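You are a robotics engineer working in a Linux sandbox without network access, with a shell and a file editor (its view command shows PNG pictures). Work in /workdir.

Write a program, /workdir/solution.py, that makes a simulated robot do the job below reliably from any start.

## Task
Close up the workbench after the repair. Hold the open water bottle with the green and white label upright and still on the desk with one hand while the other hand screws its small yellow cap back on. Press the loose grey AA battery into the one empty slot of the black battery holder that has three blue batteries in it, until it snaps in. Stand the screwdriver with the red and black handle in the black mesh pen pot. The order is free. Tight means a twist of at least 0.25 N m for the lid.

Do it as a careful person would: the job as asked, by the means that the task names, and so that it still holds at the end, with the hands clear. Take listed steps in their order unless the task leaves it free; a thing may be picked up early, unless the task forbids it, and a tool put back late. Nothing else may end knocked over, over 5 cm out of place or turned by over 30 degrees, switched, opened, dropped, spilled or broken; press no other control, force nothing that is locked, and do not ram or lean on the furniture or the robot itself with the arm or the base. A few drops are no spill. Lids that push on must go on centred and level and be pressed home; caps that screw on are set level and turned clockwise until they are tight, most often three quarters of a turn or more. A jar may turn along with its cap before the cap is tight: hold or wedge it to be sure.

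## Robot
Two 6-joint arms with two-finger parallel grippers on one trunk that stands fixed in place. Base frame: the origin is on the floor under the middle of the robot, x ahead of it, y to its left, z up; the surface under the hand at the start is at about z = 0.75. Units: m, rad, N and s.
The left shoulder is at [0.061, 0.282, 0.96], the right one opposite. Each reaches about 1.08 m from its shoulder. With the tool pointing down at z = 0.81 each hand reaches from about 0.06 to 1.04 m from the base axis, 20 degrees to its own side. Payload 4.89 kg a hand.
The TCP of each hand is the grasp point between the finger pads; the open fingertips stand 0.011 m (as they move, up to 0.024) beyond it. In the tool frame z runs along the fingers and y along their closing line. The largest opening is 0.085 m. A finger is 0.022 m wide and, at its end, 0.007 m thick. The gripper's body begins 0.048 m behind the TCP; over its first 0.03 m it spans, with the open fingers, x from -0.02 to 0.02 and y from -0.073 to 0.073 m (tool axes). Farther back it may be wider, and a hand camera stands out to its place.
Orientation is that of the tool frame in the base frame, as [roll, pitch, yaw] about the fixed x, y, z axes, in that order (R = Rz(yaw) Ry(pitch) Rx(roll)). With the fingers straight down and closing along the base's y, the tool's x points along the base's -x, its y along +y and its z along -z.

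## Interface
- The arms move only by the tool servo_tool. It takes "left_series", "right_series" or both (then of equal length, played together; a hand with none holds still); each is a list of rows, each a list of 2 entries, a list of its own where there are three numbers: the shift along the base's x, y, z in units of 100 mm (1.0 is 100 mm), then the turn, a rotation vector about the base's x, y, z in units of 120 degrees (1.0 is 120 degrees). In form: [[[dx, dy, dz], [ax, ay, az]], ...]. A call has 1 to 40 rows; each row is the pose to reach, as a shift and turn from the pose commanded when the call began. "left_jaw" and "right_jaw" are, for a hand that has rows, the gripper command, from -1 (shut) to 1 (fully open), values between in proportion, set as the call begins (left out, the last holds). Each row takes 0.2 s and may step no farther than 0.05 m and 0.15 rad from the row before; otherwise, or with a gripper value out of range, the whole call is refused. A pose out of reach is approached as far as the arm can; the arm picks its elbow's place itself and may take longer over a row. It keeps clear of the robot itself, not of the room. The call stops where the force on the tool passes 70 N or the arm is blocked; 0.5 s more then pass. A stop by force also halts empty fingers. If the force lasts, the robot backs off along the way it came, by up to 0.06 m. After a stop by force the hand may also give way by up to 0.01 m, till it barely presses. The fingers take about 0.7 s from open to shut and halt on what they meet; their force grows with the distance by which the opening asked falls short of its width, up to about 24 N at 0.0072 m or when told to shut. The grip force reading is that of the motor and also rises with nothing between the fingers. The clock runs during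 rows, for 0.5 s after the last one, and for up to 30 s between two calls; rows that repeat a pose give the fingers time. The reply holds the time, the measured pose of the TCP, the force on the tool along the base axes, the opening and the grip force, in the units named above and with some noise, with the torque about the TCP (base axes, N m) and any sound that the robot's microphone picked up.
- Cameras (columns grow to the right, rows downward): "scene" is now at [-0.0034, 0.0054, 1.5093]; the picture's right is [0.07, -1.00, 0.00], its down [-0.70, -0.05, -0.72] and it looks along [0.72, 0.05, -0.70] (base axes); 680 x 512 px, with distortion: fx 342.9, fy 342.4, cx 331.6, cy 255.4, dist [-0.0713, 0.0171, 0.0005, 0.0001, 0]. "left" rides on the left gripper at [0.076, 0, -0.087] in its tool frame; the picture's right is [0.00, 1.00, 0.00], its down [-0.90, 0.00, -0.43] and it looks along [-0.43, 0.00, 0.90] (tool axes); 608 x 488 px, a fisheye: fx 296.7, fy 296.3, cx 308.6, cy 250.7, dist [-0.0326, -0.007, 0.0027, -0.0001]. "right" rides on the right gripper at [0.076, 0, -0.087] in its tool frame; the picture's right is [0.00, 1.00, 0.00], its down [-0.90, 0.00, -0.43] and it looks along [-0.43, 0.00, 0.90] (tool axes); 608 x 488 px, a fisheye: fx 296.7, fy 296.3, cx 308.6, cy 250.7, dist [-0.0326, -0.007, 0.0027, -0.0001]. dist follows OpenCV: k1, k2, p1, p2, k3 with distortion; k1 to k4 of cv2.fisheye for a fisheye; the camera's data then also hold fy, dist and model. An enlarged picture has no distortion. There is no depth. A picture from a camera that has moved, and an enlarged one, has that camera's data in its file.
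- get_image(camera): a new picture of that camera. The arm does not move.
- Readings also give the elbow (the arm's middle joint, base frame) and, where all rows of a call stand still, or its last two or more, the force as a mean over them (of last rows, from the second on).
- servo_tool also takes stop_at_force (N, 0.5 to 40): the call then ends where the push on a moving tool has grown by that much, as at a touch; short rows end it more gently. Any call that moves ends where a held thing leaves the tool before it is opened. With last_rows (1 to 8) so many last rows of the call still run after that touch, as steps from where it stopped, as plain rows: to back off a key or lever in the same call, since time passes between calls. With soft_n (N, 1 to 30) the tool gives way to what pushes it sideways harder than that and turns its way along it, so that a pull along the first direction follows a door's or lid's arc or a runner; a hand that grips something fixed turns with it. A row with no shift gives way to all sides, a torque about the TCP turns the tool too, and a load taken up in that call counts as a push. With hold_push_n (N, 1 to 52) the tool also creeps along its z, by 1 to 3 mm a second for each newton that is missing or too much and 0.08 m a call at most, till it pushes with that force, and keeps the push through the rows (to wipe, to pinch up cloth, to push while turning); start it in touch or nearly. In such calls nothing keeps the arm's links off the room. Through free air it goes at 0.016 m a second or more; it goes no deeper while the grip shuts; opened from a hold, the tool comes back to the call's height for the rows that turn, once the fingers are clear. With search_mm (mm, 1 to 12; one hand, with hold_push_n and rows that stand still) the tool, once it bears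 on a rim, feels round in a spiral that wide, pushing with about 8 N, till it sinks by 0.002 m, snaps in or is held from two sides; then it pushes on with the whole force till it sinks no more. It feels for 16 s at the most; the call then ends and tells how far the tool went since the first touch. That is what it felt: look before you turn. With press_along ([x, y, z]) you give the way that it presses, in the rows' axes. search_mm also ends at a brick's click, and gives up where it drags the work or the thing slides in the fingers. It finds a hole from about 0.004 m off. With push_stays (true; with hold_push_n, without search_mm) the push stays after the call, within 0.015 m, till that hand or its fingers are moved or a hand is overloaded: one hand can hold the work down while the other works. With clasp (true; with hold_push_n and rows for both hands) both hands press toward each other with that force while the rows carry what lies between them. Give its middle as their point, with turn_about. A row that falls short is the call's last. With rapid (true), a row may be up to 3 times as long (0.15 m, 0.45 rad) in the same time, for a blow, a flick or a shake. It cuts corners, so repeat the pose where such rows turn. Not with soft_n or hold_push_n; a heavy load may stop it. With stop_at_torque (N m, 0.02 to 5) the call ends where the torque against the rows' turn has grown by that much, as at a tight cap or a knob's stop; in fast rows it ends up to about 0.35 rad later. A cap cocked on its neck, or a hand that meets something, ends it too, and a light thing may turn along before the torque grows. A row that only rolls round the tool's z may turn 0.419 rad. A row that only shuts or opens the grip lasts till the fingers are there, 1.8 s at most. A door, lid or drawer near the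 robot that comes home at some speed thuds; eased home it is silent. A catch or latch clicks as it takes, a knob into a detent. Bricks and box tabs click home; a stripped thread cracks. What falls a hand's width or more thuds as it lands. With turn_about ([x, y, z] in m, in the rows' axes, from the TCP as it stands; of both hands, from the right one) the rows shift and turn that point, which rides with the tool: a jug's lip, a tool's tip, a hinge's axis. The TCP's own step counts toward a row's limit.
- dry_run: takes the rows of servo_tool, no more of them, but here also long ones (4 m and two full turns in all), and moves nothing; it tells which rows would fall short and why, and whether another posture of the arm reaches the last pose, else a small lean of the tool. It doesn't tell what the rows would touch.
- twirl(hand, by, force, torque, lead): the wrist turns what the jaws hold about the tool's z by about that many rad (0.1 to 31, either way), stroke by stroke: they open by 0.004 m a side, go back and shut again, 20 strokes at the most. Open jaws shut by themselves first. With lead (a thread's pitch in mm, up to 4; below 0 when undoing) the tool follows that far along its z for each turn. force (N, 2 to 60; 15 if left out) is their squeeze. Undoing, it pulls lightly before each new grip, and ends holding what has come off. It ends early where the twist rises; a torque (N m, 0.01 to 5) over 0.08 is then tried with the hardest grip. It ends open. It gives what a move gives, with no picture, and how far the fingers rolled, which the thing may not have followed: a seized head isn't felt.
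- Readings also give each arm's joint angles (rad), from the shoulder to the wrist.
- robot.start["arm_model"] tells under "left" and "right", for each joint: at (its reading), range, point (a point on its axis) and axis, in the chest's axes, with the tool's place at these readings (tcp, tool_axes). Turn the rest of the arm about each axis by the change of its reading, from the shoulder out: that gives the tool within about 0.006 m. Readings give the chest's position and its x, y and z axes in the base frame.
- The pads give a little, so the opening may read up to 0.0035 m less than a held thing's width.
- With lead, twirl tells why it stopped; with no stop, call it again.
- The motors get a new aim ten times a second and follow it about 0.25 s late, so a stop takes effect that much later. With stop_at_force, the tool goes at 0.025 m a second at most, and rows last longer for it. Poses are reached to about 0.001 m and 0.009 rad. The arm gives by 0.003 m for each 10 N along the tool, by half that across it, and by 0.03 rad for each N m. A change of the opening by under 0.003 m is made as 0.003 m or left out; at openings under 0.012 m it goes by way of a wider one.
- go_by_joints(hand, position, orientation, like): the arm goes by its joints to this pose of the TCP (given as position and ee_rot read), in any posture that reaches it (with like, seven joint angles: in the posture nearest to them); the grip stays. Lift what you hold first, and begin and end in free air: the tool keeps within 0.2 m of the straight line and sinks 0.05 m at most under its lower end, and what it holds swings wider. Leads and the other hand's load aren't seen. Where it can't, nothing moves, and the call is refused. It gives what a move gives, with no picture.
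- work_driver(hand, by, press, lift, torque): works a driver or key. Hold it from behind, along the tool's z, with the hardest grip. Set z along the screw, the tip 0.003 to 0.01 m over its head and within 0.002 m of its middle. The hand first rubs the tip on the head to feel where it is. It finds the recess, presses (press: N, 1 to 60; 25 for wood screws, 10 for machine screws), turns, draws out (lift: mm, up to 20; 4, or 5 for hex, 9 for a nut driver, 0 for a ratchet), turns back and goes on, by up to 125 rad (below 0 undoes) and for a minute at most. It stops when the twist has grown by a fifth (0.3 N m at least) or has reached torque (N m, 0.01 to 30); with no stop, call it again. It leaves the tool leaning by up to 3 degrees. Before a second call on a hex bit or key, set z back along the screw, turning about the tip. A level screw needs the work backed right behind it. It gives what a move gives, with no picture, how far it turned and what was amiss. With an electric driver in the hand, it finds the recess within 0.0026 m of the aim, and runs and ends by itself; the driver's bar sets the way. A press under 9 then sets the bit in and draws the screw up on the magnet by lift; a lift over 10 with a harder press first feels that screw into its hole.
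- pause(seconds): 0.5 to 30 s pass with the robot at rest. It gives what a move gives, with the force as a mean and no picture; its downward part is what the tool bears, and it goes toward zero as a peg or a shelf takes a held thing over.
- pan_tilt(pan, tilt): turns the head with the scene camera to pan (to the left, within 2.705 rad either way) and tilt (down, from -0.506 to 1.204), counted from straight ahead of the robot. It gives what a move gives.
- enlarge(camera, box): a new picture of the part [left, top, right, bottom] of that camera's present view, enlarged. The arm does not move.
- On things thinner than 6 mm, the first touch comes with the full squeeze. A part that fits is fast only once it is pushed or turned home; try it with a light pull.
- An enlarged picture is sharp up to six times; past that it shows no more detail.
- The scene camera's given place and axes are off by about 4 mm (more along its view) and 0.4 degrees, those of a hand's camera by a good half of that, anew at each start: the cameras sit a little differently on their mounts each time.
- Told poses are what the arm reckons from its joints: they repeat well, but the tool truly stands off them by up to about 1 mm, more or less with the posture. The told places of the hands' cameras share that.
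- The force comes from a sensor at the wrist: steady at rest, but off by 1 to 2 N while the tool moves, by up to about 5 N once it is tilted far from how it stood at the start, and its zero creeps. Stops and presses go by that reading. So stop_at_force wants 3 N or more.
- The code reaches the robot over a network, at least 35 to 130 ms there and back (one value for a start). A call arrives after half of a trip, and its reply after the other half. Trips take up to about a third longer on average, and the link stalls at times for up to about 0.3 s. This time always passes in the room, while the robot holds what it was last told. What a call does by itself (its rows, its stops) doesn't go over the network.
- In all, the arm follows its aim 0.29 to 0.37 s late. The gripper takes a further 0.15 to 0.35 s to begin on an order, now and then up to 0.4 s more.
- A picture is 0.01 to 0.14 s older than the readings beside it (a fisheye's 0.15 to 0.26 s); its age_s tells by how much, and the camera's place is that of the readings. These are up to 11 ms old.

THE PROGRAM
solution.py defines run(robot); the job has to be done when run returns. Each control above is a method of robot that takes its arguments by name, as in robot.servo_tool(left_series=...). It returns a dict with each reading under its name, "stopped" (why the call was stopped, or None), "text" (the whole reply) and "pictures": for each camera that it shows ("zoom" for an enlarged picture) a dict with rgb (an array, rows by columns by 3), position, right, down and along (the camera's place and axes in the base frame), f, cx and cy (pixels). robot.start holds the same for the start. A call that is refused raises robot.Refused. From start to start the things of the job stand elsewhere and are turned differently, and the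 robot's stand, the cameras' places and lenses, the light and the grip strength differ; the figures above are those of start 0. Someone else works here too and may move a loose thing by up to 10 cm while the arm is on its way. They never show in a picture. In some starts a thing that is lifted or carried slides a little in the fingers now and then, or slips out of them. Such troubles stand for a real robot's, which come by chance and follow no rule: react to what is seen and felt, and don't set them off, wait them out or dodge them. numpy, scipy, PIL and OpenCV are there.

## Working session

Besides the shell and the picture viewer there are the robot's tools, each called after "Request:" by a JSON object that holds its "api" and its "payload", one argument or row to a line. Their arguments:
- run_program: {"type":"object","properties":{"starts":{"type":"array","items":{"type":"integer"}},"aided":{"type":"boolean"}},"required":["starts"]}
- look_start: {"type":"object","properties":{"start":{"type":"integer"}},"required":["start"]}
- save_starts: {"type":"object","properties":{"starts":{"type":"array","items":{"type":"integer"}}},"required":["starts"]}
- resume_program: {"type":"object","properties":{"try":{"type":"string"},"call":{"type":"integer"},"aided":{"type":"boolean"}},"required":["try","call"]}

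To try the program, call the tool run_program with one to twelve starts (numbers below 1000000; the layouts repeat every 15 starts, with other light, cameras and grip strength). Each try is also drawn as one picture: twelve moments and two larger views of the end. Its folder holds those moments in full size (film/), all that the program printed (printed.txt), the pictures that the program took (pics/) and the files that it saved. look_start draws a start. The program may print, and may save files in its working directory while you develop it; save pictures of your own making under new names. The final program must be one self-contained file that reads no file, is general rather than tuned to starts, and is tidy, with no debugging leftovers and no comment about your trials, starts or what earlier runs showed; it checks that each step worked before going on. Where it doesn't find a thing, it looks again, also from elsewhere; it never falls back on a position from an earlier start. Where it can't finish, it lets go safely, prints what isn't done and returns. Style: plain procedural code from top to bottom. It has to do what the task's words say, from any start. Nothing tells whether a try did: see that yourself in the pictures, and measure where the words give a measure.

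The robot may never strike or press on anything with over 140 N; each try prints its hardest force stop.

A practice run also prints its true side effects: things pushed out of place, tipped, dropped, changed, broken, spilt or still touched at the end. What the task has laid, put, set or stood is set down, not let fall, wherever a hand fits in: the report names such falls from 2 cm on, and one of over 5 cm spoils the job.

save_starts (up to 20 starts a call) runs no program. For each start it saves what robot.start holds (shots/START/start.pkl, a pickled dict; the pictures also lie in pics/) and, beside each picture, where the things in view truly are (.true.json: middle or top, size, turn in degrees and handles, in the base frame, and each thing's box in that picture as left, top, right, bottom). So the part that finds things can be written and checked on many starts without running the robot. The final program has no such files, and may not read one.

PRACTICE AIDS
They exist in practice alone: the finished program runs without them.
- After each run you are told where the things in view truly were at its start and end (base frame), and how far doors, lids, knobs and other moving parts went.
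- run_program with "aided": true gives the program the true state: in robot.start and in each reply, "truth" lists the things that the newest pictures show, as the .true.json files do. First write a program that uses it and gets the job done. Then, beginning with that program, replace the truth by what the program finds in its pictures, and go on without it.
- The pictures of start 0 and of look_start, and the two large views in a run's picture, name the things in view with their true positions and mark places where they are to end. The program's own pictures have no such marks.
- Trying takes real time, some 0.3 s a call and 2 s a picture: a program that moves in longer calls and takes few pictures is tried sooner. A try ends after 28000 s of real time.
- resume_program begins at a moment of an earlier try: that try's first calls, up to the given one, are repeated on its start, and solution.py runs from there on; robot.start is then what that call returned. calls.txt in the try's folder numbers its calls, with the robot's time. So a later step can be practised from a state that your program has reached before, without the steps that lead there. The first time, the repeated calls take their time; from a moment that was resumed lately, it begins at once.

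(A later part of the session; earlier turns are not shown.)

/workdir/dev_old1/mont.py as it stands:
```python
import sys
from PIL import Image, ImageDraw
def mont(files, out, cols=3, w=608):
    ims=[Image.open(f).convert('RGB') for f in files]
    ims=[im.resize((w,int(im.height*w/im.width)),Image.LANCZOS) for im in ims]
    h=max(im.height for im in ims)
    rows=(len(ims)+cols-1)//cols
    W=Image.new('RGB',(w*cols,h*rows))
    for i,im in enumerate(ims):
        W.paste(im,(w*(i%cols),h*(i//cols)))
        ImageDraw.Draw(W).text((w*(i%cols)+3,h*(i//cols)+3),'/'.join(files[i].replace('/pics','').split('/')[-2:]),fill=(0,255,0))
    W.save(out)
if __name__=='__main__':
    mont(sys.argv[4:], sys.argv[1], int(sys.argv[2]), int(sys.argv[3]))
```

Request:
{"api": "run_program", "payload": {
  "starts": [105,106,107,108,109,110,111,112,113,114,115,116]
}}

```text
start 105: the program ran to its end; ended at 530 s after 208 calls; force stops 0; side effects: none; picture: runs/027_start105/film.png
truly, at the start (base frame, m): water bottle middle [0.572, 0.132, 0.856], turned -77.0 degrees; cross-head screwdriver middle [0.52, -0.352, 0.759], turned 107.0 degrees; pen pot middle [0.589, -0.075, 0.799], turned -18.0 degrees; AA battery middle [0.57, 0.23, 0.757], turned -90.0 degrees; adapter cord middle [0.655, 0.234, 0.752]; jumper wire middle [0.715, 0.491, 0.83]; jumper wire middle [0.707, 0.507, 0.833]; barrel plug middle [0.681, 0.441, 0.758], turned -178.0 degrees; near flywheel middle [0.725, 0.574, 0.9], turned to -0.0 degrees (shut 0.0, open 360.0); lid middle [0.51, -0.01, 0.756], turned -90.0 degrees; hot glue stick middle [0.768, 0.312, 0.763], turned -16.0 degrees; hot glue stick middle [0.771, 0.323, 0.763], turned -16.0 degrees
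truly, at the end (base frame, m): water bottle middle [0.573, 0.133, 0.856], turned -76.0 degrees; spare holder's second slot middle [0.921, 0.373, 0.76], turned 122.0 degrees; cross-head screwdriver middle [0.513, -0.081, 0.815], turned 45.0 degrees; pen pot middle [0.512, -0.085, 0.799], turned -18.0 degrees; near flywheel middle [0.725, 0.574, 0.9], turned to -0.0 degrees (shut 0.0, open 360.0); lid middle [0.573, 0.133, 0.96], turned 135.0 degrees; jumper wire middle [0.707, 0.507, 0.833]; jumper wire middle [0.715, 0.491, 0.83]; launcher turret middle [0.778, 0.683, 0.974], turned to 0.0 degrees (shut 0.0, open 30.0)
truly, parts that move: near flywheel turns from 0 (shut) to 360 (open) degrees: -0 at the start, -0 to -0 on the way, -0 at the end; launcher turret turns from 0 (shut) to 30 (open) degrees: 0 at the start, 0 to 0 on the way, 0 at the end; test button slides from 0 (shut) to 2 (open) mm: -0 at the start, -0 to -0 on the way, -0 at the end; tester needle turns from 0 (shut) to 84 (open) degrees: 0 at the start, 0 to 0 on the way, 0 at the end; far flywheel turns from 0 (shut) to 360 (open) degrees: -0 at the start, -0 to -0 on the way, -0 at the end; tape measure hook slides from 0 (shut) to 58 (open) mm: -0 at the start, -0 to -0 on the way, -0 at the end
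Could not yet cap the bottle: the right hand fell short.

start 106: the program ran to its end; ended at 517 s after 215 calls; force stops 0; side effects: none; picture: runs/027_start106/film.png
truly, at the start (base frame, m): water bottle middle [0.483, -0.114, 0.856], turned -25.0 degrees; cross-head screwdriver middle [0.39, -0.416, 0.759], turned 85.0 degrees; pen pot middle [0.493, -0.257, 0.799], turned 94.0 degrees; target box middle [0.683, -0.22, 0.851], turned -90.0 degrees; adapter cord middle [0.555, 0.134, 0.752]; AA battery middle [0.47, 0.13, 0.757], turned -90.0 degrees; hot glue stick middle [0.668, 0.211, 0.763], turned -16.0 degrees; 9 volt adapter middle [0.622, -0.055, 0.776], turned -90.0 degrees; hot glue stick middle [0.671, 0.223, 0.763], turned -16.0 degrees; hot glue stick middle [0.674, 0.235, 0.763], turned -16.0 degrees; glue gun middle [0.725, 0.045, 0.771], turned -78.0 degrees; test button middle [0.616, -0.435, 0.771], slid to -0.0 (shut 0.0, open 0.002); opened glue stick pack middle [0.675, 0.249, 0.76], turned -106.0 degrees; jumper wire middle [0.646, 0.289, 0.762]; jumper wire middle [0.615, 0.391, 0.83]; battery tester middle [0.625, -0.435, 0.767], turned -90.0 degrees
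truly, at the end (base frame, m): water bottle middle [0.483, -0.114, 0.856], turned -25.0 degrees; spare holder's second slot middle [0.822, 0.272, 0.76], turned 122.0 degrees; cross-head screwdriver middle [0.491, -0.253, 0.816], turned 84.0 degrees; pen pot middle [0.493, -0.257, 0.799], turned 94.0 degrees; near flywheel middle [0.626, 0.474, 0.9], turned to -0.0 degrees (shut 0.0, open 360.0); launcher turret middle [0.678, 0.583, 0.974], turned to 0.0 degrees (shut 0.0, open 30.0); jumper wire middle [0.607, 0.407, 0.833]; jumper wire middle [0.615, 0.391, 0.83]; far flywheel middle [0.731, 0.474, 0.902], turned to -0.0 degrees (shut 0.0, open 360.0); jumper wire middle [0.629, 0.448, 0.81]; lid middle [0.483, -0.114, 0.96], turned 33.0 degrees; jumper wire middle [0.592, 0.4, 0.776]; jumper wire middle [0.579, 0.515, 0.766]; jumper wire middle [0.584, 0.401, 0.763]; jumper wire middle [0.523, 0.527, 0.746]; test button middle [0.616, -0.435, 0.771], slid to -0.0 (shut 0.0, open 0.002)
truly, parts that move: test button slides from 0 (shut) to 2 (open) mm: -0 at the start, -0 to -0 on the way, -0 at the end; near flywheel turns from 0 (shut) to 360 (open) degrees: -0 at the start, -0 to -0 on the way, -0 at the end; launcher turret turns from 0 (shut) to 30 (open) degrees: 0 at the start, 0 to 0 on the way, 0 at the end; far flywheel turns from 0 (shut) to 360 (open) degrees: -0 at the start, -0 to -0 on the way, -0 at the end; tester needle turns from 0 (shut) to 84 (open) degrees: 0 at the start, 0 to 0 on the way, 0 at the end; tape measure hook slides from 0 (shut) to 58 (open) mm: -0 at the start, -0 to -0 on the way, -0 at the end; tape measure lock slides from 0 (shut) to 8 (open) mm: 0 at the start, 0 to 0 on the way, 0 at the end
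Could not yet fit the battery: the left hand was stopped: stopped in row 13 (left hand): the held thing left the tool; the commanded pose is now the measured one.

start 107: the program ran to its end; ended at 548 s after 224 calls; force stops 0; side effects: none; picture: runs/027_start107/film.png
truly, at the start (base frame, m): water bottle middle [0.578, -0.053, 0.856], turned -10.0 degrees; cross-head screwdriver middle [0.487, -0.337, 0.759], turned -113.0 degrees; pen pot middle [0.608, -0.229, 0.799], turned 9.0 degrees; test button middle [0.716, -0.335, 0.771], slid to -0.0 (shut 0.0, open 0.002); target box middle [0.783, -0.12, 0.851], turned -90.0 degrees; battery tester middle [0.725, -0.335, 0.767], turned -90.0 degrees; lid middle [0.51, -0.01, 0.756], turned -90.0 degrees; AA battery middle [0.57, 0.23, 0.757], turned -90.0 degrees; rechargeable AA battery middle [0.71, -0.43, 0.761], turned 0.0 degrees; adapter cord middle [0.655, 0.234, 0.752]; rechargeable AA battery middle [0.71, -0.45, 0.761], turned 0.0 degrees
truly, at the end (base frame, m): water bottle middle [0.578, -0.053, 0.856], turned -11.0 degrees; spare holder's second slot middle [0.921, 0.372, 0.76], turned 122.0 degrees; cross-head screwdriver middle [0.61, -0.225, 0.816], turned 78.0 degrees; pen pot middle [0.608, -0.229, 0.799], turned 9.0 degrees; near flywheel middle [0.726, 0.574, 0.9], turned to -0.0 degrees (shut 0.0, open 360.0); jumper wire middle [0.707, 0.507, 0.833]; jumper wire middle [0.715, 0.491, 0.83]; launcher turret middle [0.778, 0.683, 0.974], turned to 0.0 degrees (shut 0.0, open 30.0)
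truly, parts that move: test button slides from 0 (shut) to 2 (open) mm: -0 at the start, -0 to -0 on the way, -0 at the end; near flywheel turns from 0 (shut) to 360 (open) degrees: -0 at the start, -0 to -0 on the way, -0 at the end; launcher turret turns from 0 (shut) to 30 (open) degrees: 0 at the start, 0 to 0 on the way, 0 at the end; tester needle turns from 0 (shut) to 84 (open) degrees: 0 at the start, 0 to 0 on the way, 0 at the end; far flywheel turns from 0 (shut) to 360 (open) degrees: -0 at the start, -0 to -0 on the way, -0 at the end; tape measure hook slides from 0 (shut) to 58 (open) mm: -0 at the start, -0 to -0 on the way, -0 at the end
Could not yet fit the battery: the left hand was stopped: stopped in row 10 (left hand): the held thing left the tool; the commanded pose is now the measured one.

start 108: the program ran to its end; ended at 503 s after 198 calls; force stops 0; side effects: none; picture: runs/027_start108/film.png
truly, at the start (base frame, m): water bottle middle [0.456, -0.107, 0.856], turned -147.0 degrees; spare holder's second slot middle [0.772, 0.372, 0.76], turned 122.0 degrees; cross-head screwdriver middle [0.304, -0.224, 0.759], turned -113.0 degrees; pen pot middle [0.456, -0.355, 0.799], turned 117.0 degrees; hot glue stick middle [0.618, 0.311, 0.763], turned -16.0 degrees; hot glue stick middle [0.621, 0.323, 0.763], turned -16.0 degrees; hot glue stick middle [0.624, 0.335, 0.763], turned -16.0 degrees; target box middle [0.633, -0.12, 0.851], turned -90.0 degrees; glue gun middle [0.675, 0.145, 0.771], turned -78.0 degrees; opened glue stick pack middle [0.625, 0.349, 0.76], turned -106.0 degrees; servo lead middle [0.75, 0.321, 0.768]; jumper wire middle [0.565, 0.491, 0.83]; jumper wire middle [0.596, 0.389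, 0.762]; wired servo with a white horn middle [0.717, 0.36, 0.76], turned 43.0 degrees; ultrasonic sensor middle [0.674, 0.405, 0.762], turned -170.0 degrees; adapter cord middle [0.505, 0.234, 0.752]
truly, at the end (base frame, m): water bottle middle [0.457, -0.106, 0.856], turned -145.0 degrees; spare holder's second slot middle [0.771, 0.373, 0.76], turned 122.0 degrees; cross-head screwdriver middle [0.455, -0.352, 0.815], turned 89.0 degrees; pen pot middle [0.456, -0.355, 0.799], turned 117.0 degrees; near flywheel middle [0.576, 0.574, 0.9], turned to -0.0 degrees (shut 0.0, open 360.0); jumper wire middle [0.557, 0.507, 0.833]; launcher turret middle [0.628, 0.683, 0.974], turned to 0.0 degrees (shut 0.0, open 30.0); jumper wire middle [0.565, 0.491, 0.83]; far flywheel middle [0.681, 0.574, 0.902], turned to -0.0 degrees (shut 0.0, open 360.0); jumper wire middle [0.579, 0.548, 0.81]; jumper wire middle [0.542, 0.5, 0.776]; usb plug middle [0.553, 0.491, 0.767], turned -90.0 degrees; jumper wire middle [0.534, 0.501, 0.763]; lid middle [0.457, -0.106, 0.96], turned -9.0 degrees; barrel plug middle [0.532, 0.44, 0.758], turned -178.0 degrees; AA battery middle [0.56, -0.47, 0.761], turned 0.0 degrees
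truly, parts that move: near flywheel turns from 0 (shut) to 360 (open) degrees: -0 at the start, -0 to -0 on the way, -0 at the end; launcher turret turns from 0 (shut) to 30 (open) degrees: 0 at the start, 0 to 0 on the way, 0 at the end; far flywheel turns from 0 (shut) to 360 (open) degrees: -0 at the start, -0 to -0 on the way, -0 at the end; test button slides from 0 (shut) to 2 (open) mm: -0 at the start, -0 to -0 on the way, -0 at the end; tape measure hook slides from 0 (shut) to 58 (open) mm: -0 at the start, -0 to -0 on the way, -0 at the end; tape measure lock slides from 0 (shut) to 8 (open) mm: 0 at the start, 0 to 0 on the way, 0 at the end; tester needle turns from 0 (shut) to 84 (open) degrees: 0 at the start, 0 to 0 on the way, 0 at the end

start 109: the program ran to its end; ended at 463 s after 195 calls; force stops 0; side effects: none; picture: runs/027_start109/film.png
truly, at the start (base frame, m): water bottle middle [0.3, 0.112, 0.856], turned 91.0 degrees; spare holder's second slot middle [0.772, 0.322, 0.76], turned 122.0 degrees; cross-head screwdriver middle [0.289, -0.295, 0.759], turned 99.0 degrees; pen pot middle [0.396, -0.411, 0.799], turned 100.0 degrees; target box middle [0.633, -0.17, 0.851], turned -90.0 degrees; test button middle [0.566, -0.385, 0.771], slid to -0.0 (shut 0.0, open 0.002); battery charger middle [0.72, -0.385, 0.766], turned -90.0 degrees; battery tester middle [0.575, -0.385, 0.767], turned -90.0 degrees; craft stick middle [0.814, -0.204, 0.757], turned -88.0 degrees; near flywheel middle [0.576, 0.524, 0.9], turned to -0.0 degrees (shut 0.0, open 360.0); jumper wire middle [0.565, 0.441, 0.83]; craft stick tray middle [0.825, -0.2, 0.759], turned -90.0 degrees; jumper wire middle [0.557, 0.457,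 0.833]; craft stick middle [0.836, -0.196, 0.757], turned -89.0 degrees; craft stick middle [0.858, -0.2, 0.757], turned -91.0 degrees; rechargeable AA battery middle [0.56, -0.48, 0.761], turned 0.0 degrees
truly, at the end (base frame, m): water bottle middle [0.3, 0.112, 0.856], turned 90.0 degrees; spare holder's second slot middle [0.772, 0.322, 0.76], turned 122.0 degrees; cross-head screwdriver middle [0.394, -0.407, 0.816], turned 90.0 degrees; pen pot middle [0.396, -0.411, 0.799], turned 100.0 degrees; near flywheel middle [0.576, 0.524, 0.9], turned to -0.0 degrees (shut 0.0, open 360.0); launcher turret middle [0.628, 0.633, 0.974], turned to 0.0 degrees (shut 0.0, open 30.0); jumper wire middle [0.557, 0.457, 0.833]; jumper wire middle [0.565, 0.441, 0.83]; far flywheel middle [0.681, 0.524, 0.902], turned to -0.0 degrees (shut 0.0, open 360.0); jumper wire middle [0.579, 0.498, 0.81]; jumper wire middle [0.542, 0.45, 0.776]; jumper wire middle [0.534, 0.451, 0.763]; usb plug middle [0.553, 0.441, 0.767], turned -90.0 degrees; jumper wire middle [0.536, 0.481, 0.758]; test button middle [0.566, -0.385, 0.771], slid to -0.0 (shut 0.0, open 0.002); rechargeable AA battery middle [0.56, -0.48, 0.761], turned 0.0 degrees
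truly, parts that move: test button slides from 0 (shut) to 2 (open) mm: -0 at the start, -0 to -0 on the way, -0 at the end; near flywheel turns from 0 (shut) to 360 (open) degrees: -0 at the start, -0 to -0 on the way, -0 at the end; launcher turret turns from 0 (shut) to 30 (open) degrees: 0 at the start, 0 to 0 on the way, 0 at the end; far flywheel turns from 0 (shut) to 360 (open) degrees: -0 at the start, -0 to -0 on the way, -0 at the end; tape measure hook slides from 0 (shut) to 58 (open) mm: -0 at the start, -0 to -0 on the way, -0 at the end; tape measure lock slides from 0 (shut) to 8 (open) mm: 0 at the start, 0 to 0 on the way, 0 at the end; tester needle turns from 0 (shut) to 84 (open) degrees: 0 at the start, 0 to 0 on the way, 0 at the end

start 110: the program ran to its end; ended at 463 s after 179 calls; force stops 0; side effects: none; picture: runs/027_start110/film.png
truly, at the start (base frame, m): water bottle middle [0.443, 0.039, 0.856], turned 134.0 degrees; spare holder's second slot middle [0.772, 0.322, 0.76], turned 122.0 degrees; cross-head screwdriver middle [0.268, -0.232, 0.759], turned 82.0 degrees; pen pot middle [0.344, -0.528, 0.799], turned 32.0 degrees; target box middle [0.633, -0.17, 0.851], turned -90.0 degrees; test button middle [0.566, -0.385, 0.771], slid to -0.0 (shut 0.0, open 0.002); battery tester middle [0.575, -0.385, 0.767], turned -90.0 degrees; jumper wire middle [0.565, 0.441, 0.83]; 9 volt adapter middle [0.572, -0.005, 0.776], turned -90.0 degrees; near flywheel middle [0.576, 0.524, 0.9], turned to -0.0 degrees (shut 0.0, open 360.0); jumper wire middle [0.557, 0.457, 0.833]; adapter cord middle [0.505, 0.184, 0.752]; hot glue stick middle [0.618, 0.261, 0.763], turned -16.0 degrees; hot glue stick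 middle [0.621, 0.273, 0.763], turned -16.0 degrees; lid middle [0.36, -0.06, 0.756], turned -90.0 degrees; AA battery middle [0.42, 0.18, 0.757], turned -90.0 degrees
truly, at the end (base frame, m): water bottle middle [0.445, 0.039, 0.856], turned 135.0 degrees; spare holder's second slot middle [0.771, 0.322, 0.76], turned 122.0 degrees; cross-head screwdriver middle [0.342, -0.524, 0.815], turned 96.0 degrees; pen pot middle [0.344, -0.528, 0.799], turned 32.0 degrees; near flywheel middle [0.576, 0.524, 0.9], turned to -0.0 degrees (shut 0.0, open 360.0); launcher turret middle [0.628, 0.633, 0.974], turned to 0.0 degrees (shut 0.0, open 30.0); jumper wire middle [0.557, 0.457, 0.833]; jumper wire middle [0.565, 0.441, 0.83]; far flywheel middle [0.681, 0.524, 0.902], turned to -0.0 degrees (shut 0.0, open 360.0); jumper wire middle [0.579, 0.498, 0.81]; jumper wire middle [0.542, 0.45, 0.776]; jumper wire middle [0.534, 0.451, 0.763]; usb plug middle [0.553, 0.441, 0.767], turned -90.0 degrees; jumper wire middle [0.536, 0.481, 0.758]; test button middle [0.566, -0.385, 0.771], slid to -0.0 (shut 0.0, open 0.002); jumper wire middle [0.529, 0.565, 0.766]
truly, parts that move: test button slides from 0 (shut) to 2 (open) mm: -0 at the start, -0 to -0 on the way, -0 at the end; near flywheel turns from 0 (shut) to 360 (open) degrees: -0 at the start, -0 to -0 on the way, -0 at the end; launcher turret turns from 0 (shut) to 30 (open) degrees: 0 at the start, 0 to 0 on the way, 0 at the end; far flywheel turns from 0 (shut) to 360 (open) degrees: -0 at the start, -0 to -0 on the way, -0 at the end; tape measure hook slides from 0 (shut) to 58 (open) mm: -0 at the start, -0 to -0 on the way, -0 at the end; tape measure lock slides from 0 (shut) to 8 (open) mm: 0 at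 the start, 0 to 0 on the way, 0 at the end

start 111: the program ran to its end; ended at 474 s after 186 calls; force stops 0; side effects: none; picture: runs/027_start111/film.png
truly, at the start (base frame, m): water bottle middle [0.353, 0.085, 0.856], turned 97.0 degrees; spare holder's second slot middle [0.772, 0.322, 0.76], turned 122.0 degrees; cross-head screwdriver middle [0.421, -0.171, 0.759], turned -171.0 degrees; pen pot middle [0.375, -0.273, 0.799], turned 139.0 degrees; near flywheel middle [0.576, 0.524, 0.9], turned to -0.0 degrees (shut 0.0, open 360.0); jumper wire middle [0.565, 0.441, 0.83]; jumper wire middle [0.557, 0.457, 0.833]; far flywheel middle [0.681, 0.524, 0.902], turned to -0.0 degrees (shut 0.0, open 360.0); jumper wire middle [0.596, 0.339, 0.762]; hot glue stick middle [0.621, 0.273, 0.763], turned -16.0 degrees; hot glue stick middle [0.618, 0.261, 0.763], turned -16.0 degrees; hot glue stick middle [0.624, 0.285, 0.763], turned -16.0 degrees; jumper wire middle [0.552, 0.358, 0.755]; opened glue stick pack middle [0.625, 0.299, 0.76], turned -106.0 degrees; sensor lead middle [0.632, 0.414, 0.78]; sensor lead middle [0.634, 0.414, 0.78]
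truly, at the end (base frame, m): water bottle middle [0.353, 0.084, 0.856], turned 97.0 degrees; spare holder's second slot middle [0.771, 0.322, 0.76], turned 122.0 degrees; cross-head screwdriver middle [0.379, -0.271, 0.816], turned -11.0 degrees; pen pot middle [0.375, -0.273, 0.799], turned 140.0 degrees; near flywheel middle [0.576, 0.524, 0.9], turned to -0.0 degrees (shut 0.0, open 360.0); launcher turret middle [0.628, 0.633, 0.974], turned to 0.0 degrees (shut 0.0, open 30.0); jumper wire middle [0.557, 0.457, 0.833]; jumper wire middle [0.565, 0.441, 0.83]; far flywheel middle [0.681, 0.524, 0.902], turned to -0.0 degrees (shut 0.0, open 360.0); jumper wire middle [0.579, 0.498, 0.81]; jumper wire middle [0.542, 0.45, 0.776]; jumper wire middle [0.534, 0.451, 0.763]; usb plug middle [0.553, 0.441, 0.767], turned -90.0 degrees; jumper wire middle [0.536, 0.481, 0.758]; test button middle [0.566, -0.385, 0.771], slid to -0.0 (shut 0.0, open 0.002); rechargeable AA battery middle [0.56, -0.48, 0.761], turned 0.0 degrees
truly, parts that move: near flywheel turns from 0 (shut) to 360 (open) degrees: -0 at the start, -0 to -0 on the way, -0 at the end; far flywheel turns from 0 (shut) to 360 (open) degrees: -0 at the start, -0 to -0 on the way, -0 at the end; launcher turret turns from 0 (shut) to 30 (open) degrees: 0 at the start, 0 to 0 on the way, 0 at the end; test button slides from 0 (shut) to 2 (open) mm: -0 at the start, -0 to -0 on the way, -0 at the end; tape measure hook slides from 0 (shut) to 58 (open) mm: -0 at the start, -0 to -0 on the way, -0 at the end; tape measure lock slides from 0 (shut) to 8 (open) mm: 0 at the start, 0 to 0 on the way, 0 at the end; tester needle turns from 0 (shut) to 84 (open) degrees: 0 at the start, 0 to 0 on the way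, 0 at the end

start 112: the program ran to its end; ended at 549 s after 233 calls; force stops 0; side effects: none; picture: runs/027_start112/film.png
truly, at the start (base frame, m): water bottle middle [0.297, 0.179, 0.856], turned 107.0 degrees; spare holder's second slot middle [0.722, 0.322, 0.76], turned 122.0 degrees; cross-head screwdriver middle [0.28, -0.195, 0.759], turned 0.0 degrees; pen pot middle [0.369, -0.453, 0.799], turned 145.0 degrees; target box middle [0.583, -0.17, 0.851], turned -90.0 degrees; jumper wire middle [0.515, 0.441, 0.83]; near flywheel middle [0.526, 0.524, 0.9], turned to -0.0 degrees (shut 0.0, open 360.0); jumper wire middle [0.507, 0.457, 0.833]; hot glue stick middle [0.568, 0.261, 0.763], turned -16.0 degrees; hot glue stick middle [0.571, 0.273, 0.763], turned -16.0 degrees; hot glue stick middle [0.574, 0.285, 0.763], turned -16.0 degrees; jumper wire middle [0.546, 0.339, 0.762]; far flywheel middle [0.631, 0.524, 0.902], turned to -0.0 degrees (shut 0.0, open 360.0); opened glue stick pack middle [0.575, 0.299, 0.76], turned -106.0 degrees; adapter cord middle [0.455, 0.184, 0.752]; jumper wire middle [0.502, 0.358, 0.755]
truly, at the end (base frame, m): water bottle middle [0.297, 0.178, 0.856], turned 106.0 degrees; spare holder's second slot middle [0.722, 0.322, 0.76], turned 122.0 degrees; cross-head screwdriver middle [0.371, -0.449, 0.816], turned 46.0 degrees; pen pot middle [0.369, -0.453, 0.799], turned 145.0 degrees; near flywheel middle [0.526, 0.524, 0.9], turned to -0.0 degrees (shut 0.0, open 360.0); launcher turret middle [0.578, 0.633, 0.974], turned to 0.0 degrees (shut 0.0, open 30.0); far flywheel middle [0.631, 0.524, 0.902], turned to -0.0 degrees (shut 0.0, open 360.0); jumper wire middle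 [0.507, 0.457, 0.833]; jumper wire middle [0.515, 0.441, 0.83]; jumper wire middle [0.529, 0.498, 0.81]; lid middle [0.297, 0.178, 0.96], turned 29.0 degrees; jumper wire middle [0.492, 0.45, 0.776]; usb plug middle [0.503, 0.441, 0.767], turned -90.0 degrees; jumper wire middle [0.484, 0.451, 0.763]; test button middle [0.516, -0.385, 0.771], slid to -0.0 (shut 0.0, open 0.002); jumper wire middle [0.486, 0.481, 0.758]
truly, parts that move: near flywheel turns from 0 (shut) to 360 (open) degrees: -0 at the start, -0 to -0 on the way, -0 at the end; far flywheel turns from 0 (shut) to 360 (open) degrees: -0 at the start, -0 to -0 on the way, -0 at the end; launcher turret turns from 0 (shut) to 30 (open) degrees: 0 at the start, 0 to 0 on the way, 0 at the end; test button slides from 0 (shut) to 2 (open) mm: -0 at the start, -0 to -0 on the way, -0 at the end; tape measure hook slides from 0 (shut) to 58 (open) mm: -0 at the start, -0 to -0 on the way, -0 at the end; tape measure lock slides from 0 (shut) to 8 (open) mm: 0 at the start, 0 to 0 on the way, 0 at the end; tester needle turns from 0 (shut) to 84 (open) degrees: 0 at the start, 0 to 0 on the way, 0 at the end

start 113: the program ran to its end; ended at 468 s after 185 calls; force stops 0; side effects: none; picture: runs/027_start113/film.png
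truly, at the start (base frame, m): water bottle middle [0.476, -0.056, 0.856], turned 179.0 degrees; spare holder's second slot middle [0.772, 0.322, 0.76], turned 122.0 degrees; cross-head screwdriver middle [0.277, -0.225, 0.759], turned 120.0 degrees; pen pot middle [0.285, -0.492, 0.799], turned -74.0 degrees; test button middle [0.566, -0.385, 0.771], slid to -0.0 (shut 0.0, open 0.002); battery tester middle [0.575, -0.385, 0.767], turned -90.0 degrees; target box middle [0.633, -0.17, 0.851], turned -90.0 degrees; rechargeable AA battery middle [0.56, -0.48, 0.761], turned 0.0 degrees; rechargeable AA battery middle [0.56, -0.5, 0.761], turned 0.0 degrees; AA battery middle [0.56, -0.52, 0.761], turned 0.0 degrees; AA battery middle [0.56, -0.54, 0.761], turned 0.0 degrees; battery tray middle [0.56, -0.53, 0.76], turned -90.0 degrees; battery charger middle [0.72, -0.385, 0.766], turned -90.0 degrees; AA battery middle [0.56, -0.56, 0.761], turned 0.0 degrees; dead battery tub middle [0.66, -0.53, 0.77], turned -90.0 degrees; AA battery middle [0.56, -0.58, 0.761], turned 0.0 degrees
truly, at the end (base frame, m): water bottle middle [0.476, -0.055, 0.856], turned -176.0 degrees; spare holder's second slot middle [0.772, 0.322, 0.76], turned 122.0 degrees; cross-head screwdriver middle [0.287, -0.488, 0.816], turned 56.0 degrees; pen pot middle [0.285, -0.492, 0.799], turned -74.0 degrees; near flywheel middle [0.576, 0.524, 0.9], turned to -0.0 degrees (shut 0.0, open 360.0); launcher turret middle [0.628, 0.633, 0.974], turned to 0.0 degrees (shut 0.0, open 30.0); jumper wire middle [0.557, 0.457, 0.833]; jumper wire middle [0.565, 0.441, 0.83]; far flywheel middle [0.681, 0.524, 0.902], turned to -0.0 degrees (shut 0.0, open 360.0); jumper wire middle [0.579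, 0.498, 0.81]; jumper wire middle [0.542, 0.45, 0.776]; jumper wire middle [0.534, 0.451, 0.763]; usb plug middle [0.553, 0.441, 0.767], turned -90.0 degrees; jumper wire middle [0.536, 0.481, 0.758]; test button middle [0.566, -0.385, 0.771], slid to -0.0 (shut 0.0, open 0.002); rechargeable AA battery middle [0.56, -0.48, 0.761], turned 0.0 degrees
truly, parts that move: test button slides from 0 (shut) to 2 (open) mm: -0 at the start, -0 to -0 on the way, -0 at the end; near flywheel turns from 0 (shut) to 360 (open) degrees: -0 at the start, -0 to -0 on the way, -0 at the end; launcher turret turns from 0 (shut) to 30 (open) degrees: 0 at the start, 0 to 0 on the way, 0 at the end; far flywheel turns from 0 (shut) to 360 (open) degrees: -0 at the start, -0 to -0 on the way, -0 at the end; tape measure hook slides from 0 (shut) to 58 (open) mm: -0 at the start, -0 to -0 on the way, -0 at the end; tape measure lock slides from 0 (shut) to 8 (open) mm: 0 at the start, 0 to 0 on the way, 0 at the end

start 114: the program ran to its end; ended at 487 s after 201 calls; force stops 0; side effects: none; picture: runs/027_start114/film.png
truly, at the start (base frame, m): water bottle middle [0.268, 0.252, 0.856], turned -155.0 degrees; spare holder's second slot middle [0.722, 0.322, 0.76], turned 122.0 degrees; cross-head screwdriver middle [0.289, -0.17, 0.759], turned 48.0 degrees; pen pot middle [0.34, -0.497, 0.799], turned 169.0 degrees; near flywheel middle [0.526, 0.524, 0.9], turned to -0.0 degrees (shut 0.0, open 360.0); far flywheel middle [0.631, 0.524, 0.902], turned to -0.0 degrees (shut 0.0, open 360.0); jumper wire middle [0.515, 0.441, 0.83]; jumper wire middle [0.507, 0.457, 0.833]; launcher turret middle [0.578, 0.633, 0.974], turned to 0.0 degrees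 (shut 0.0, open 30.0); jumper wire middle [0.529, 0.498, 0.81]; sensor lead middle [0.582, 0.414, 0.78]; sensor lead middle [0.584, 0.414, 0.78]; sensor lead middle [0.586, 0.414, 0.78]; sensor lead middle [0.579, 0.414, 0.779]; jumper wire middle [0.546, 0.339, 0.762]; target box middle [0.583, -0.17, 0.851], turned -90.0 degrees
truly, at the end (base frame, m): water bottle middle [0.267, 0.252, 0.856], turned -155.0 degrees; spare holder's second slot middle [0.721, 0.322, 0.76], turned 122.0 degrees; cross-head screwdriver middle [0.342, -0.494, 0.816], turned 45.0 degrees; pen pot middle [0.34, -0.497, 0.799], turned 169.0 degrees; near flywheel middle [0.526, 0.524, 0.9], turned to -0.0 degrees (shut 0.0, open 360.0); launcher turret middle [0.578, 0.633, 0.974], turned to 0.0 degrees (shut 0.0, open 30.0); far flywheel middle [0.631, 0.524, 0.902], turned to -0.0 degrees (shut 0.0, open 360.0); jumper wire middle [0.507, 0.457, 0.833]; lid middle [0.267, 0.252, 0.96], turned 53.0 degrees; jumper wire middle [0.515, 0.441, 0.83]; jumper wire middle [0.529, 0.498, 0.81]; jumper wire middle [0.492, 0.45, 0.776]; usb plug middle [0.503, 0.441, 0.767], turned -90.0 degrees; jumper wire middle [0.484, 0.451, 0.763]; test button middle [0.516, -0.385, 0.771], slid to -0.0 (shut 0.0, open 0.002); jumper wire middle [0.486, 0.481, 0.758]
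truly, parts that move: near flywheel turns from 0 (shut) to 360 (open) degrees: -0 at the start, -0 to -0 on the way, -0 at the end; far flywheel turns from 0 (shut) to 360 (open) degrees: -0 at the start, -0 to -0 on the way, -0 at the end; launcher turret turns from 0 (shut) to 30 (open) degrees: 0 at the start, 0 to 0 on the way, 0 at the end; test button slides from 0 (shut) to 2 (open) mm: -0 at the start, -0 to -0 on the way, -0 at the end; tester needle turns from 0 (shut) to 84 (open) degrees: 0 at the start, 0 to 0 on the way, 0 at the end; tape measure hook slides from 0 (shut) to 58 (open) mm: -0 at the start, -0 to -0 on the way, -0 at the end; tape measure lock slides from 0 (shut) to 8 (open) mm: 0 at the start, 0 to 0 on the way, 0 at the end

start 115: the program ran to its end; ended at 437 s after 185 calls; force stops 0; side effects: none; picture: runs/027_start115/film.png
truly, at the start (base frame, m): water bottle middle [0.456, 0.016, 0.856], turned -28.0 degrees; spare holder's second slot middle [0.822, 0.323, 0.76], turned 122.0 degrees; cross-head screwdriver middle [0.497, -0.343, 0.759], turned -119.0 degrees; pen pot middle [0.504, -0.142, 0.799], turned 4.0 degrees; target box middle [0.683, -0.17, 0.851], turned -90.0 degrees; lid middle [0.41, -0.06, 0.756], turned -90.0 degrees; 9 volt adapter middle [0.622, -0.005, 0.776], turned -90.0 degrees; AA battery middle [0.47, 0.18, 0.757], turned -90.0 degrees; adapter cord middle [0.555, 0.184, 0.752]; test button middle [0.616, -0.385, 0.771], slid to -0.0 (shut 0.0, open 0.002); jumper wire middle [0.615, 0.441, 0.83]; battery tester middle [0.625, -0.385, 0.767], turned -90.0 degrees; jumper wire middle [0.607, 0.457, 0.833]; near flywheel middle [0.625, 0.524, 0.9], turned to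 -0.0 degrees (shut 0.0, open 360.0); hot glue stick middle [0.668, 0.262, 0.763], turned -16.0 degrees; hot glue stick middle [0.671, 0.273, 0.763], turned -16.0 degrees
truly, at the end (base frame, m): water bottle middle [0.456, 0.016, 0.856], turned -33.0 degrees; spare holder's second slot middle [0.821, 0.322, 0.76], turned 122.0 degrees; cross-head screwdriver middle [0.506, -0.139, 0.815], turned 35.0 degrees; pen pot middle [0.504, -0.142, 0.799], turned 4.0 degrees; near flywheel middle [0.625, 0.524, 0.9], turned to -0.0 degrees (shut 0.0, open 360.0); launcher turret middle [0.678, 0.633, 0.974], turned to 0.0 degrees (shut 0.0, open 30.0); jumper wire middle [0.607, 0.457, 0.833]; jumper wire middle [0.615, 0.441, 0.83]; far flywheel middle [0.73, 0.525, 0.902], turned to -0.0 degrees (shut 0.0, open 360.0); jumper wire middle [0.629, 0.498, 0.81]; jumper wire middle [0.592, 0.45, 0.776]; jumper wire middle [0.584, 0.451, 0.763]; usb plug middle [0.603, 0.441, 0.767], turned -90.0 degrees; jumper wire middle [0.586, 0.481, 0.758]; jumper wire middle [0.579, 0.565, 0.766]; barrel plug middle [0.581, 0.391, 0.758], turned -178.0 degrees
truly, parts that move: test button slides from 0 (shut) to 2 (open) mm: -0 at the start, -0 to -0 on the way, -0 at the end; near flywheel turns from 0 (shut) to 360 (open) degrees: -0 at the start, -0 to -0 on the way, -0 at the end; launcher turret turns from 0 (shut) to 30 (open) degrees: 0 at the start, 0 to 0 on the way, 0 at the end; far flywheel turns from 0 (shut) to 360 (open) degrees: -0 at the start, -0 to -0 on the way, -0 at the end; tester needle turns from 0 (shut) to 84 (open) degrees: 0 at the start, 0 to 0 on the way, 0 at the end; tape measure hook slides from 0 (shut) to 58 (open) mm: -0 at the start, -0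 to -0 on the way, -0 at the end; tape measure lock slides from 0 (shut) to 8 (open) mm: 0 at the start, 0 to 0 on the way, 0 at the end

start 116: the program ran to its end; ended at 438 s after 184 calls; force stops 0; side effects: none; picture: runs/027_start116/film.png
truly, at the start (base frame, m): water bottle middle [0.441, -0.094, 0.856], turned 85.0 degrees; cross-head screwdriver middle [0.433, -0.322, 0.759], turned -45.0 degrees; pen pot middle [0.59, -0.309, 0.799], turned -33.0 degrees; AA battery middle [0.57, 0.23, 0.757], turned -90.0 degrees; adapter cord middle [0.655, 0.234, 0.752]; lid middle [0.51, -0.01, 0.756], turned -90.0 degrees; jumper wire middle [0.715, 0.491, 0.83]; jumper wire middle [0.707, 0.507, 0.833]; hot glue stick middle [0.768, 0.312, 0.763], turned -16.0 degrees; test button middle [0.716, -0.335, 0.771], slid to -0.0 (shut 0.0, open 0.002); 9 volt adapter middle [0.722, 0.045, 0.776], turned -90.0 degrees; hot glue stick middle [0.771, 0.323, 0.763], turned -16.0 degrees; barrel plug middle [0.681, 0.441, 0.758], turned -178.0 degrees; hot glue stick middle [0.774, 0.335, 0.763], turned -16.0 degrees; target box middle [0.783, -0.12, 0.851], turned -90.0 degrees
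truly, at the end (base frame, m): water bottle middle [0.441, -0.094, 0.856], turned 85.0 degrees; cross-head screwdriver middle [0.591, -0.288, 0.825], turned 91.0 degrees; pen pot middle [0.59, -0.309, 0.799], turned -33.0 degrees; near flywheel middle [0.725, 0.574, 0.9], turned to -0.0 degrees (shut 0.0, open 360.0); lid middle [0.441, -0.094, 0.96], turned 32.0 degrees; jumper wire middle [0.707, 0.507, 0.833]; jumper wire middle [0.715, 0.491, 0.83]; launcher turret middle [0.778, 0.683, 0.974], turned to 0.0 degrees (shut 0.0, open 30.0)
truly, parts that move: test button slides from 0 (shut) to 2 (open) mm: -0 at the start, -0 to -0 on the way, -0 at the end; near flywheel turns from 0 (shut) to 360 (open) degrees: -0 at the start, -0 to -0 on the way, -0 at the end; launcher turret turns from 0 (shut) to 30 (open) degrees: 0 at the start, 0 to 0 on the way, 0 at the end; tester needle turns from 0 (shut) to 84 (open) degrees: 0 at the start, 0 to 0 on the way, 0 at the end; far flywheel turns from 0 (shut) to 360 (open) degrees: -0 at the start, -0 to -0 on the way, -0 at the end; tape measure hook slides from 0 (shut) to 58 (open) mm: -0 at the start, -0 to -0 on the way, -0 at the end
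```

```bash
cd /workdir; ls runs/027_start105; cat runs/027_start105/printed.txt; head -c 1500 runs/027_start105/calls.txt; echo; grep -c . runs/027_start105/calls.txt; cat dev/verdict.py; cat dev/win.sh; cat dev/mont.py
```

```text
calls.txt
film
film.png
pics
printed.txt
solution.py
Could not yet cap the bottle: the right hand fell short.
1 3.5 s servo_tool
2 8.2 s servo_tool
3 10.3 s servo_tool
4 10.3 s enlarge
5 14.4 s servo_tool
6 14.5 s enlarge
7 19.2 s servo_tool
8 21.3 s servo_tool
9 21.3 s enlarge
10 25.4 s servo_tool
11 25.6 s enlarge
12 30.2 s servo_tool
13 34.2 s servo_tool
14 34.2 s enlarge
15 39.3 s servo_tool
16 39.4 s enlarge
17 45.7 s servo_tool
18 45.7 s enlarge
19 50.6 s servo_tool
20 52.9 s servo_tool
21 53.0 s enlarge
22 58.1 s servo_tool
23 58.1 s enlarge
24 64.5 s servo_tool
25 64.5 s enlarge
26 68.4 s servo_tool
27 96.2 s servo_tool
28 97.7 s servo_tool
29 99.4 s servo_tool
30 104.1 s servo_tool
31 104.2 s enlarge
32 105.4 s enlarge
33 108.9 s servo_tool
34 109.0 s enlarge
35 110.9 s servo_tool
36 113.3 s servo_tool
37 114.8 s servo_tool
38 118.7 s servo_tool
39 125.0 s servo_tool
40 126.1 s servo_tool
41 130.2 s servo_tool
42 130.3 s enlarge
43 133.0 s servo_tool
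44 133.0 s enlarge
45 135.5 s servo_tool
46 135.6 s enlarge
47 141.3 s servo_tool
48 143.6 s servo_tool
49 143.6 s enlarge
50 146.3 s servo_tool
51 146.4 s enlarge
52 149.3 s servo_tool
53 149.3 s enlarge
54 153.1 s servo_tool
55 187.3 s servo_tool
56 187.4 s enlarge
57 195.9 s servo_tool
58 197.7 s servo_tool
59 201.4 s servo_tool
60 201.5 s enlarge
61 207.4 s servo_tool
62 207.4 s enlarge
63 209.8 s servo_tool
64 209.9 s enlarge
65 211.5 s servo_tool
66 213.0 s servo_tool
67 214.7 s servo_tool
68 214.7 s enlarge
69 216.4 s servo_tool
70 216.5 s enlarge
71 218.2 s enlarge
72 224.7 s servo_tool
73 230.2 s servo_tool
74 230.2 s e
208
import sys, re, glob
for run in sys.argv[1:]:
    t = open(run + '/dev.txt').read()
    tops = [float(x) for x in re.findall(r'touch_top ([\d.]+)', t)]
    cap = [x for x in tops if x > 100]; cell = [x for x in tops if x < 100]
    tq = re.findall(r'tighten \((\w+), array\(\[[^,]*,[^,]*, *([-\d.]+)', t)
    notes = sorted(set(re.findall(r"'(heard: [^']*|the [^']*leant[^']*)'", t)))
    moves = [(m[0], m[1]) for m in re.findall(r'^ *([\d.]+) TRUE MOVE (\w+) \[[^,]*, [^,]*, (0\.75\d|0\.799|0\.856)\]', t, re.M)]
    says = [s[-60:] if 'held thing' not in s else 'slip ' + s.split()[3] for s in re.findall(r'SAY (.*)', t)]
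    print(run[5:], cap, tq, cell, re.findall(r'press_home ([\d.]+)', t), notes, 'MOVED' * bool(moves), moves or '', says or '')
#!/bin/sh
# win.sh run from to : the shadow log between two times
awk -v a=$2 -v b=$3 '$1>=a && $1<=b' runs/$1/dev.txt | grep -v -E "grain_m|force on the tool changed" | sed -e 's/np.float64//g; s/array//g; s/  */ /g; s/stopped: stopped in//' | cut -c1-${4:-135}
import sys, glob, cv2, numpy as np
# mont.py size cols run:n,n,n ...
size, cols = int(sys.argv[1]), int(sys.argv[2]); ims=[]
for a in sys.argv[3:]:
    run, ns = a.split(':')
    for n in ns.split(','):
        f = glob.glob('/workdir/runs/%s/v%03d_*.png' % (run, int(n)))[0]
        im = cv2.resize(cv2.imread(f), (size, size), interpolation=cv2.INTER_AREA)
        cv2.putText(im, run[-8:]+':'+n, (3, 14), 0, 0.45, (255, 255, 255), 1); ims.append(im)
while len(ims) % cols: ims.append(ims[0]*0)
cv2.imwrite('/tmp/w/a.png', np.vstack([np.hstack(ims[i:i+cols]) for i in range(0, len(ims), cols)]))
```

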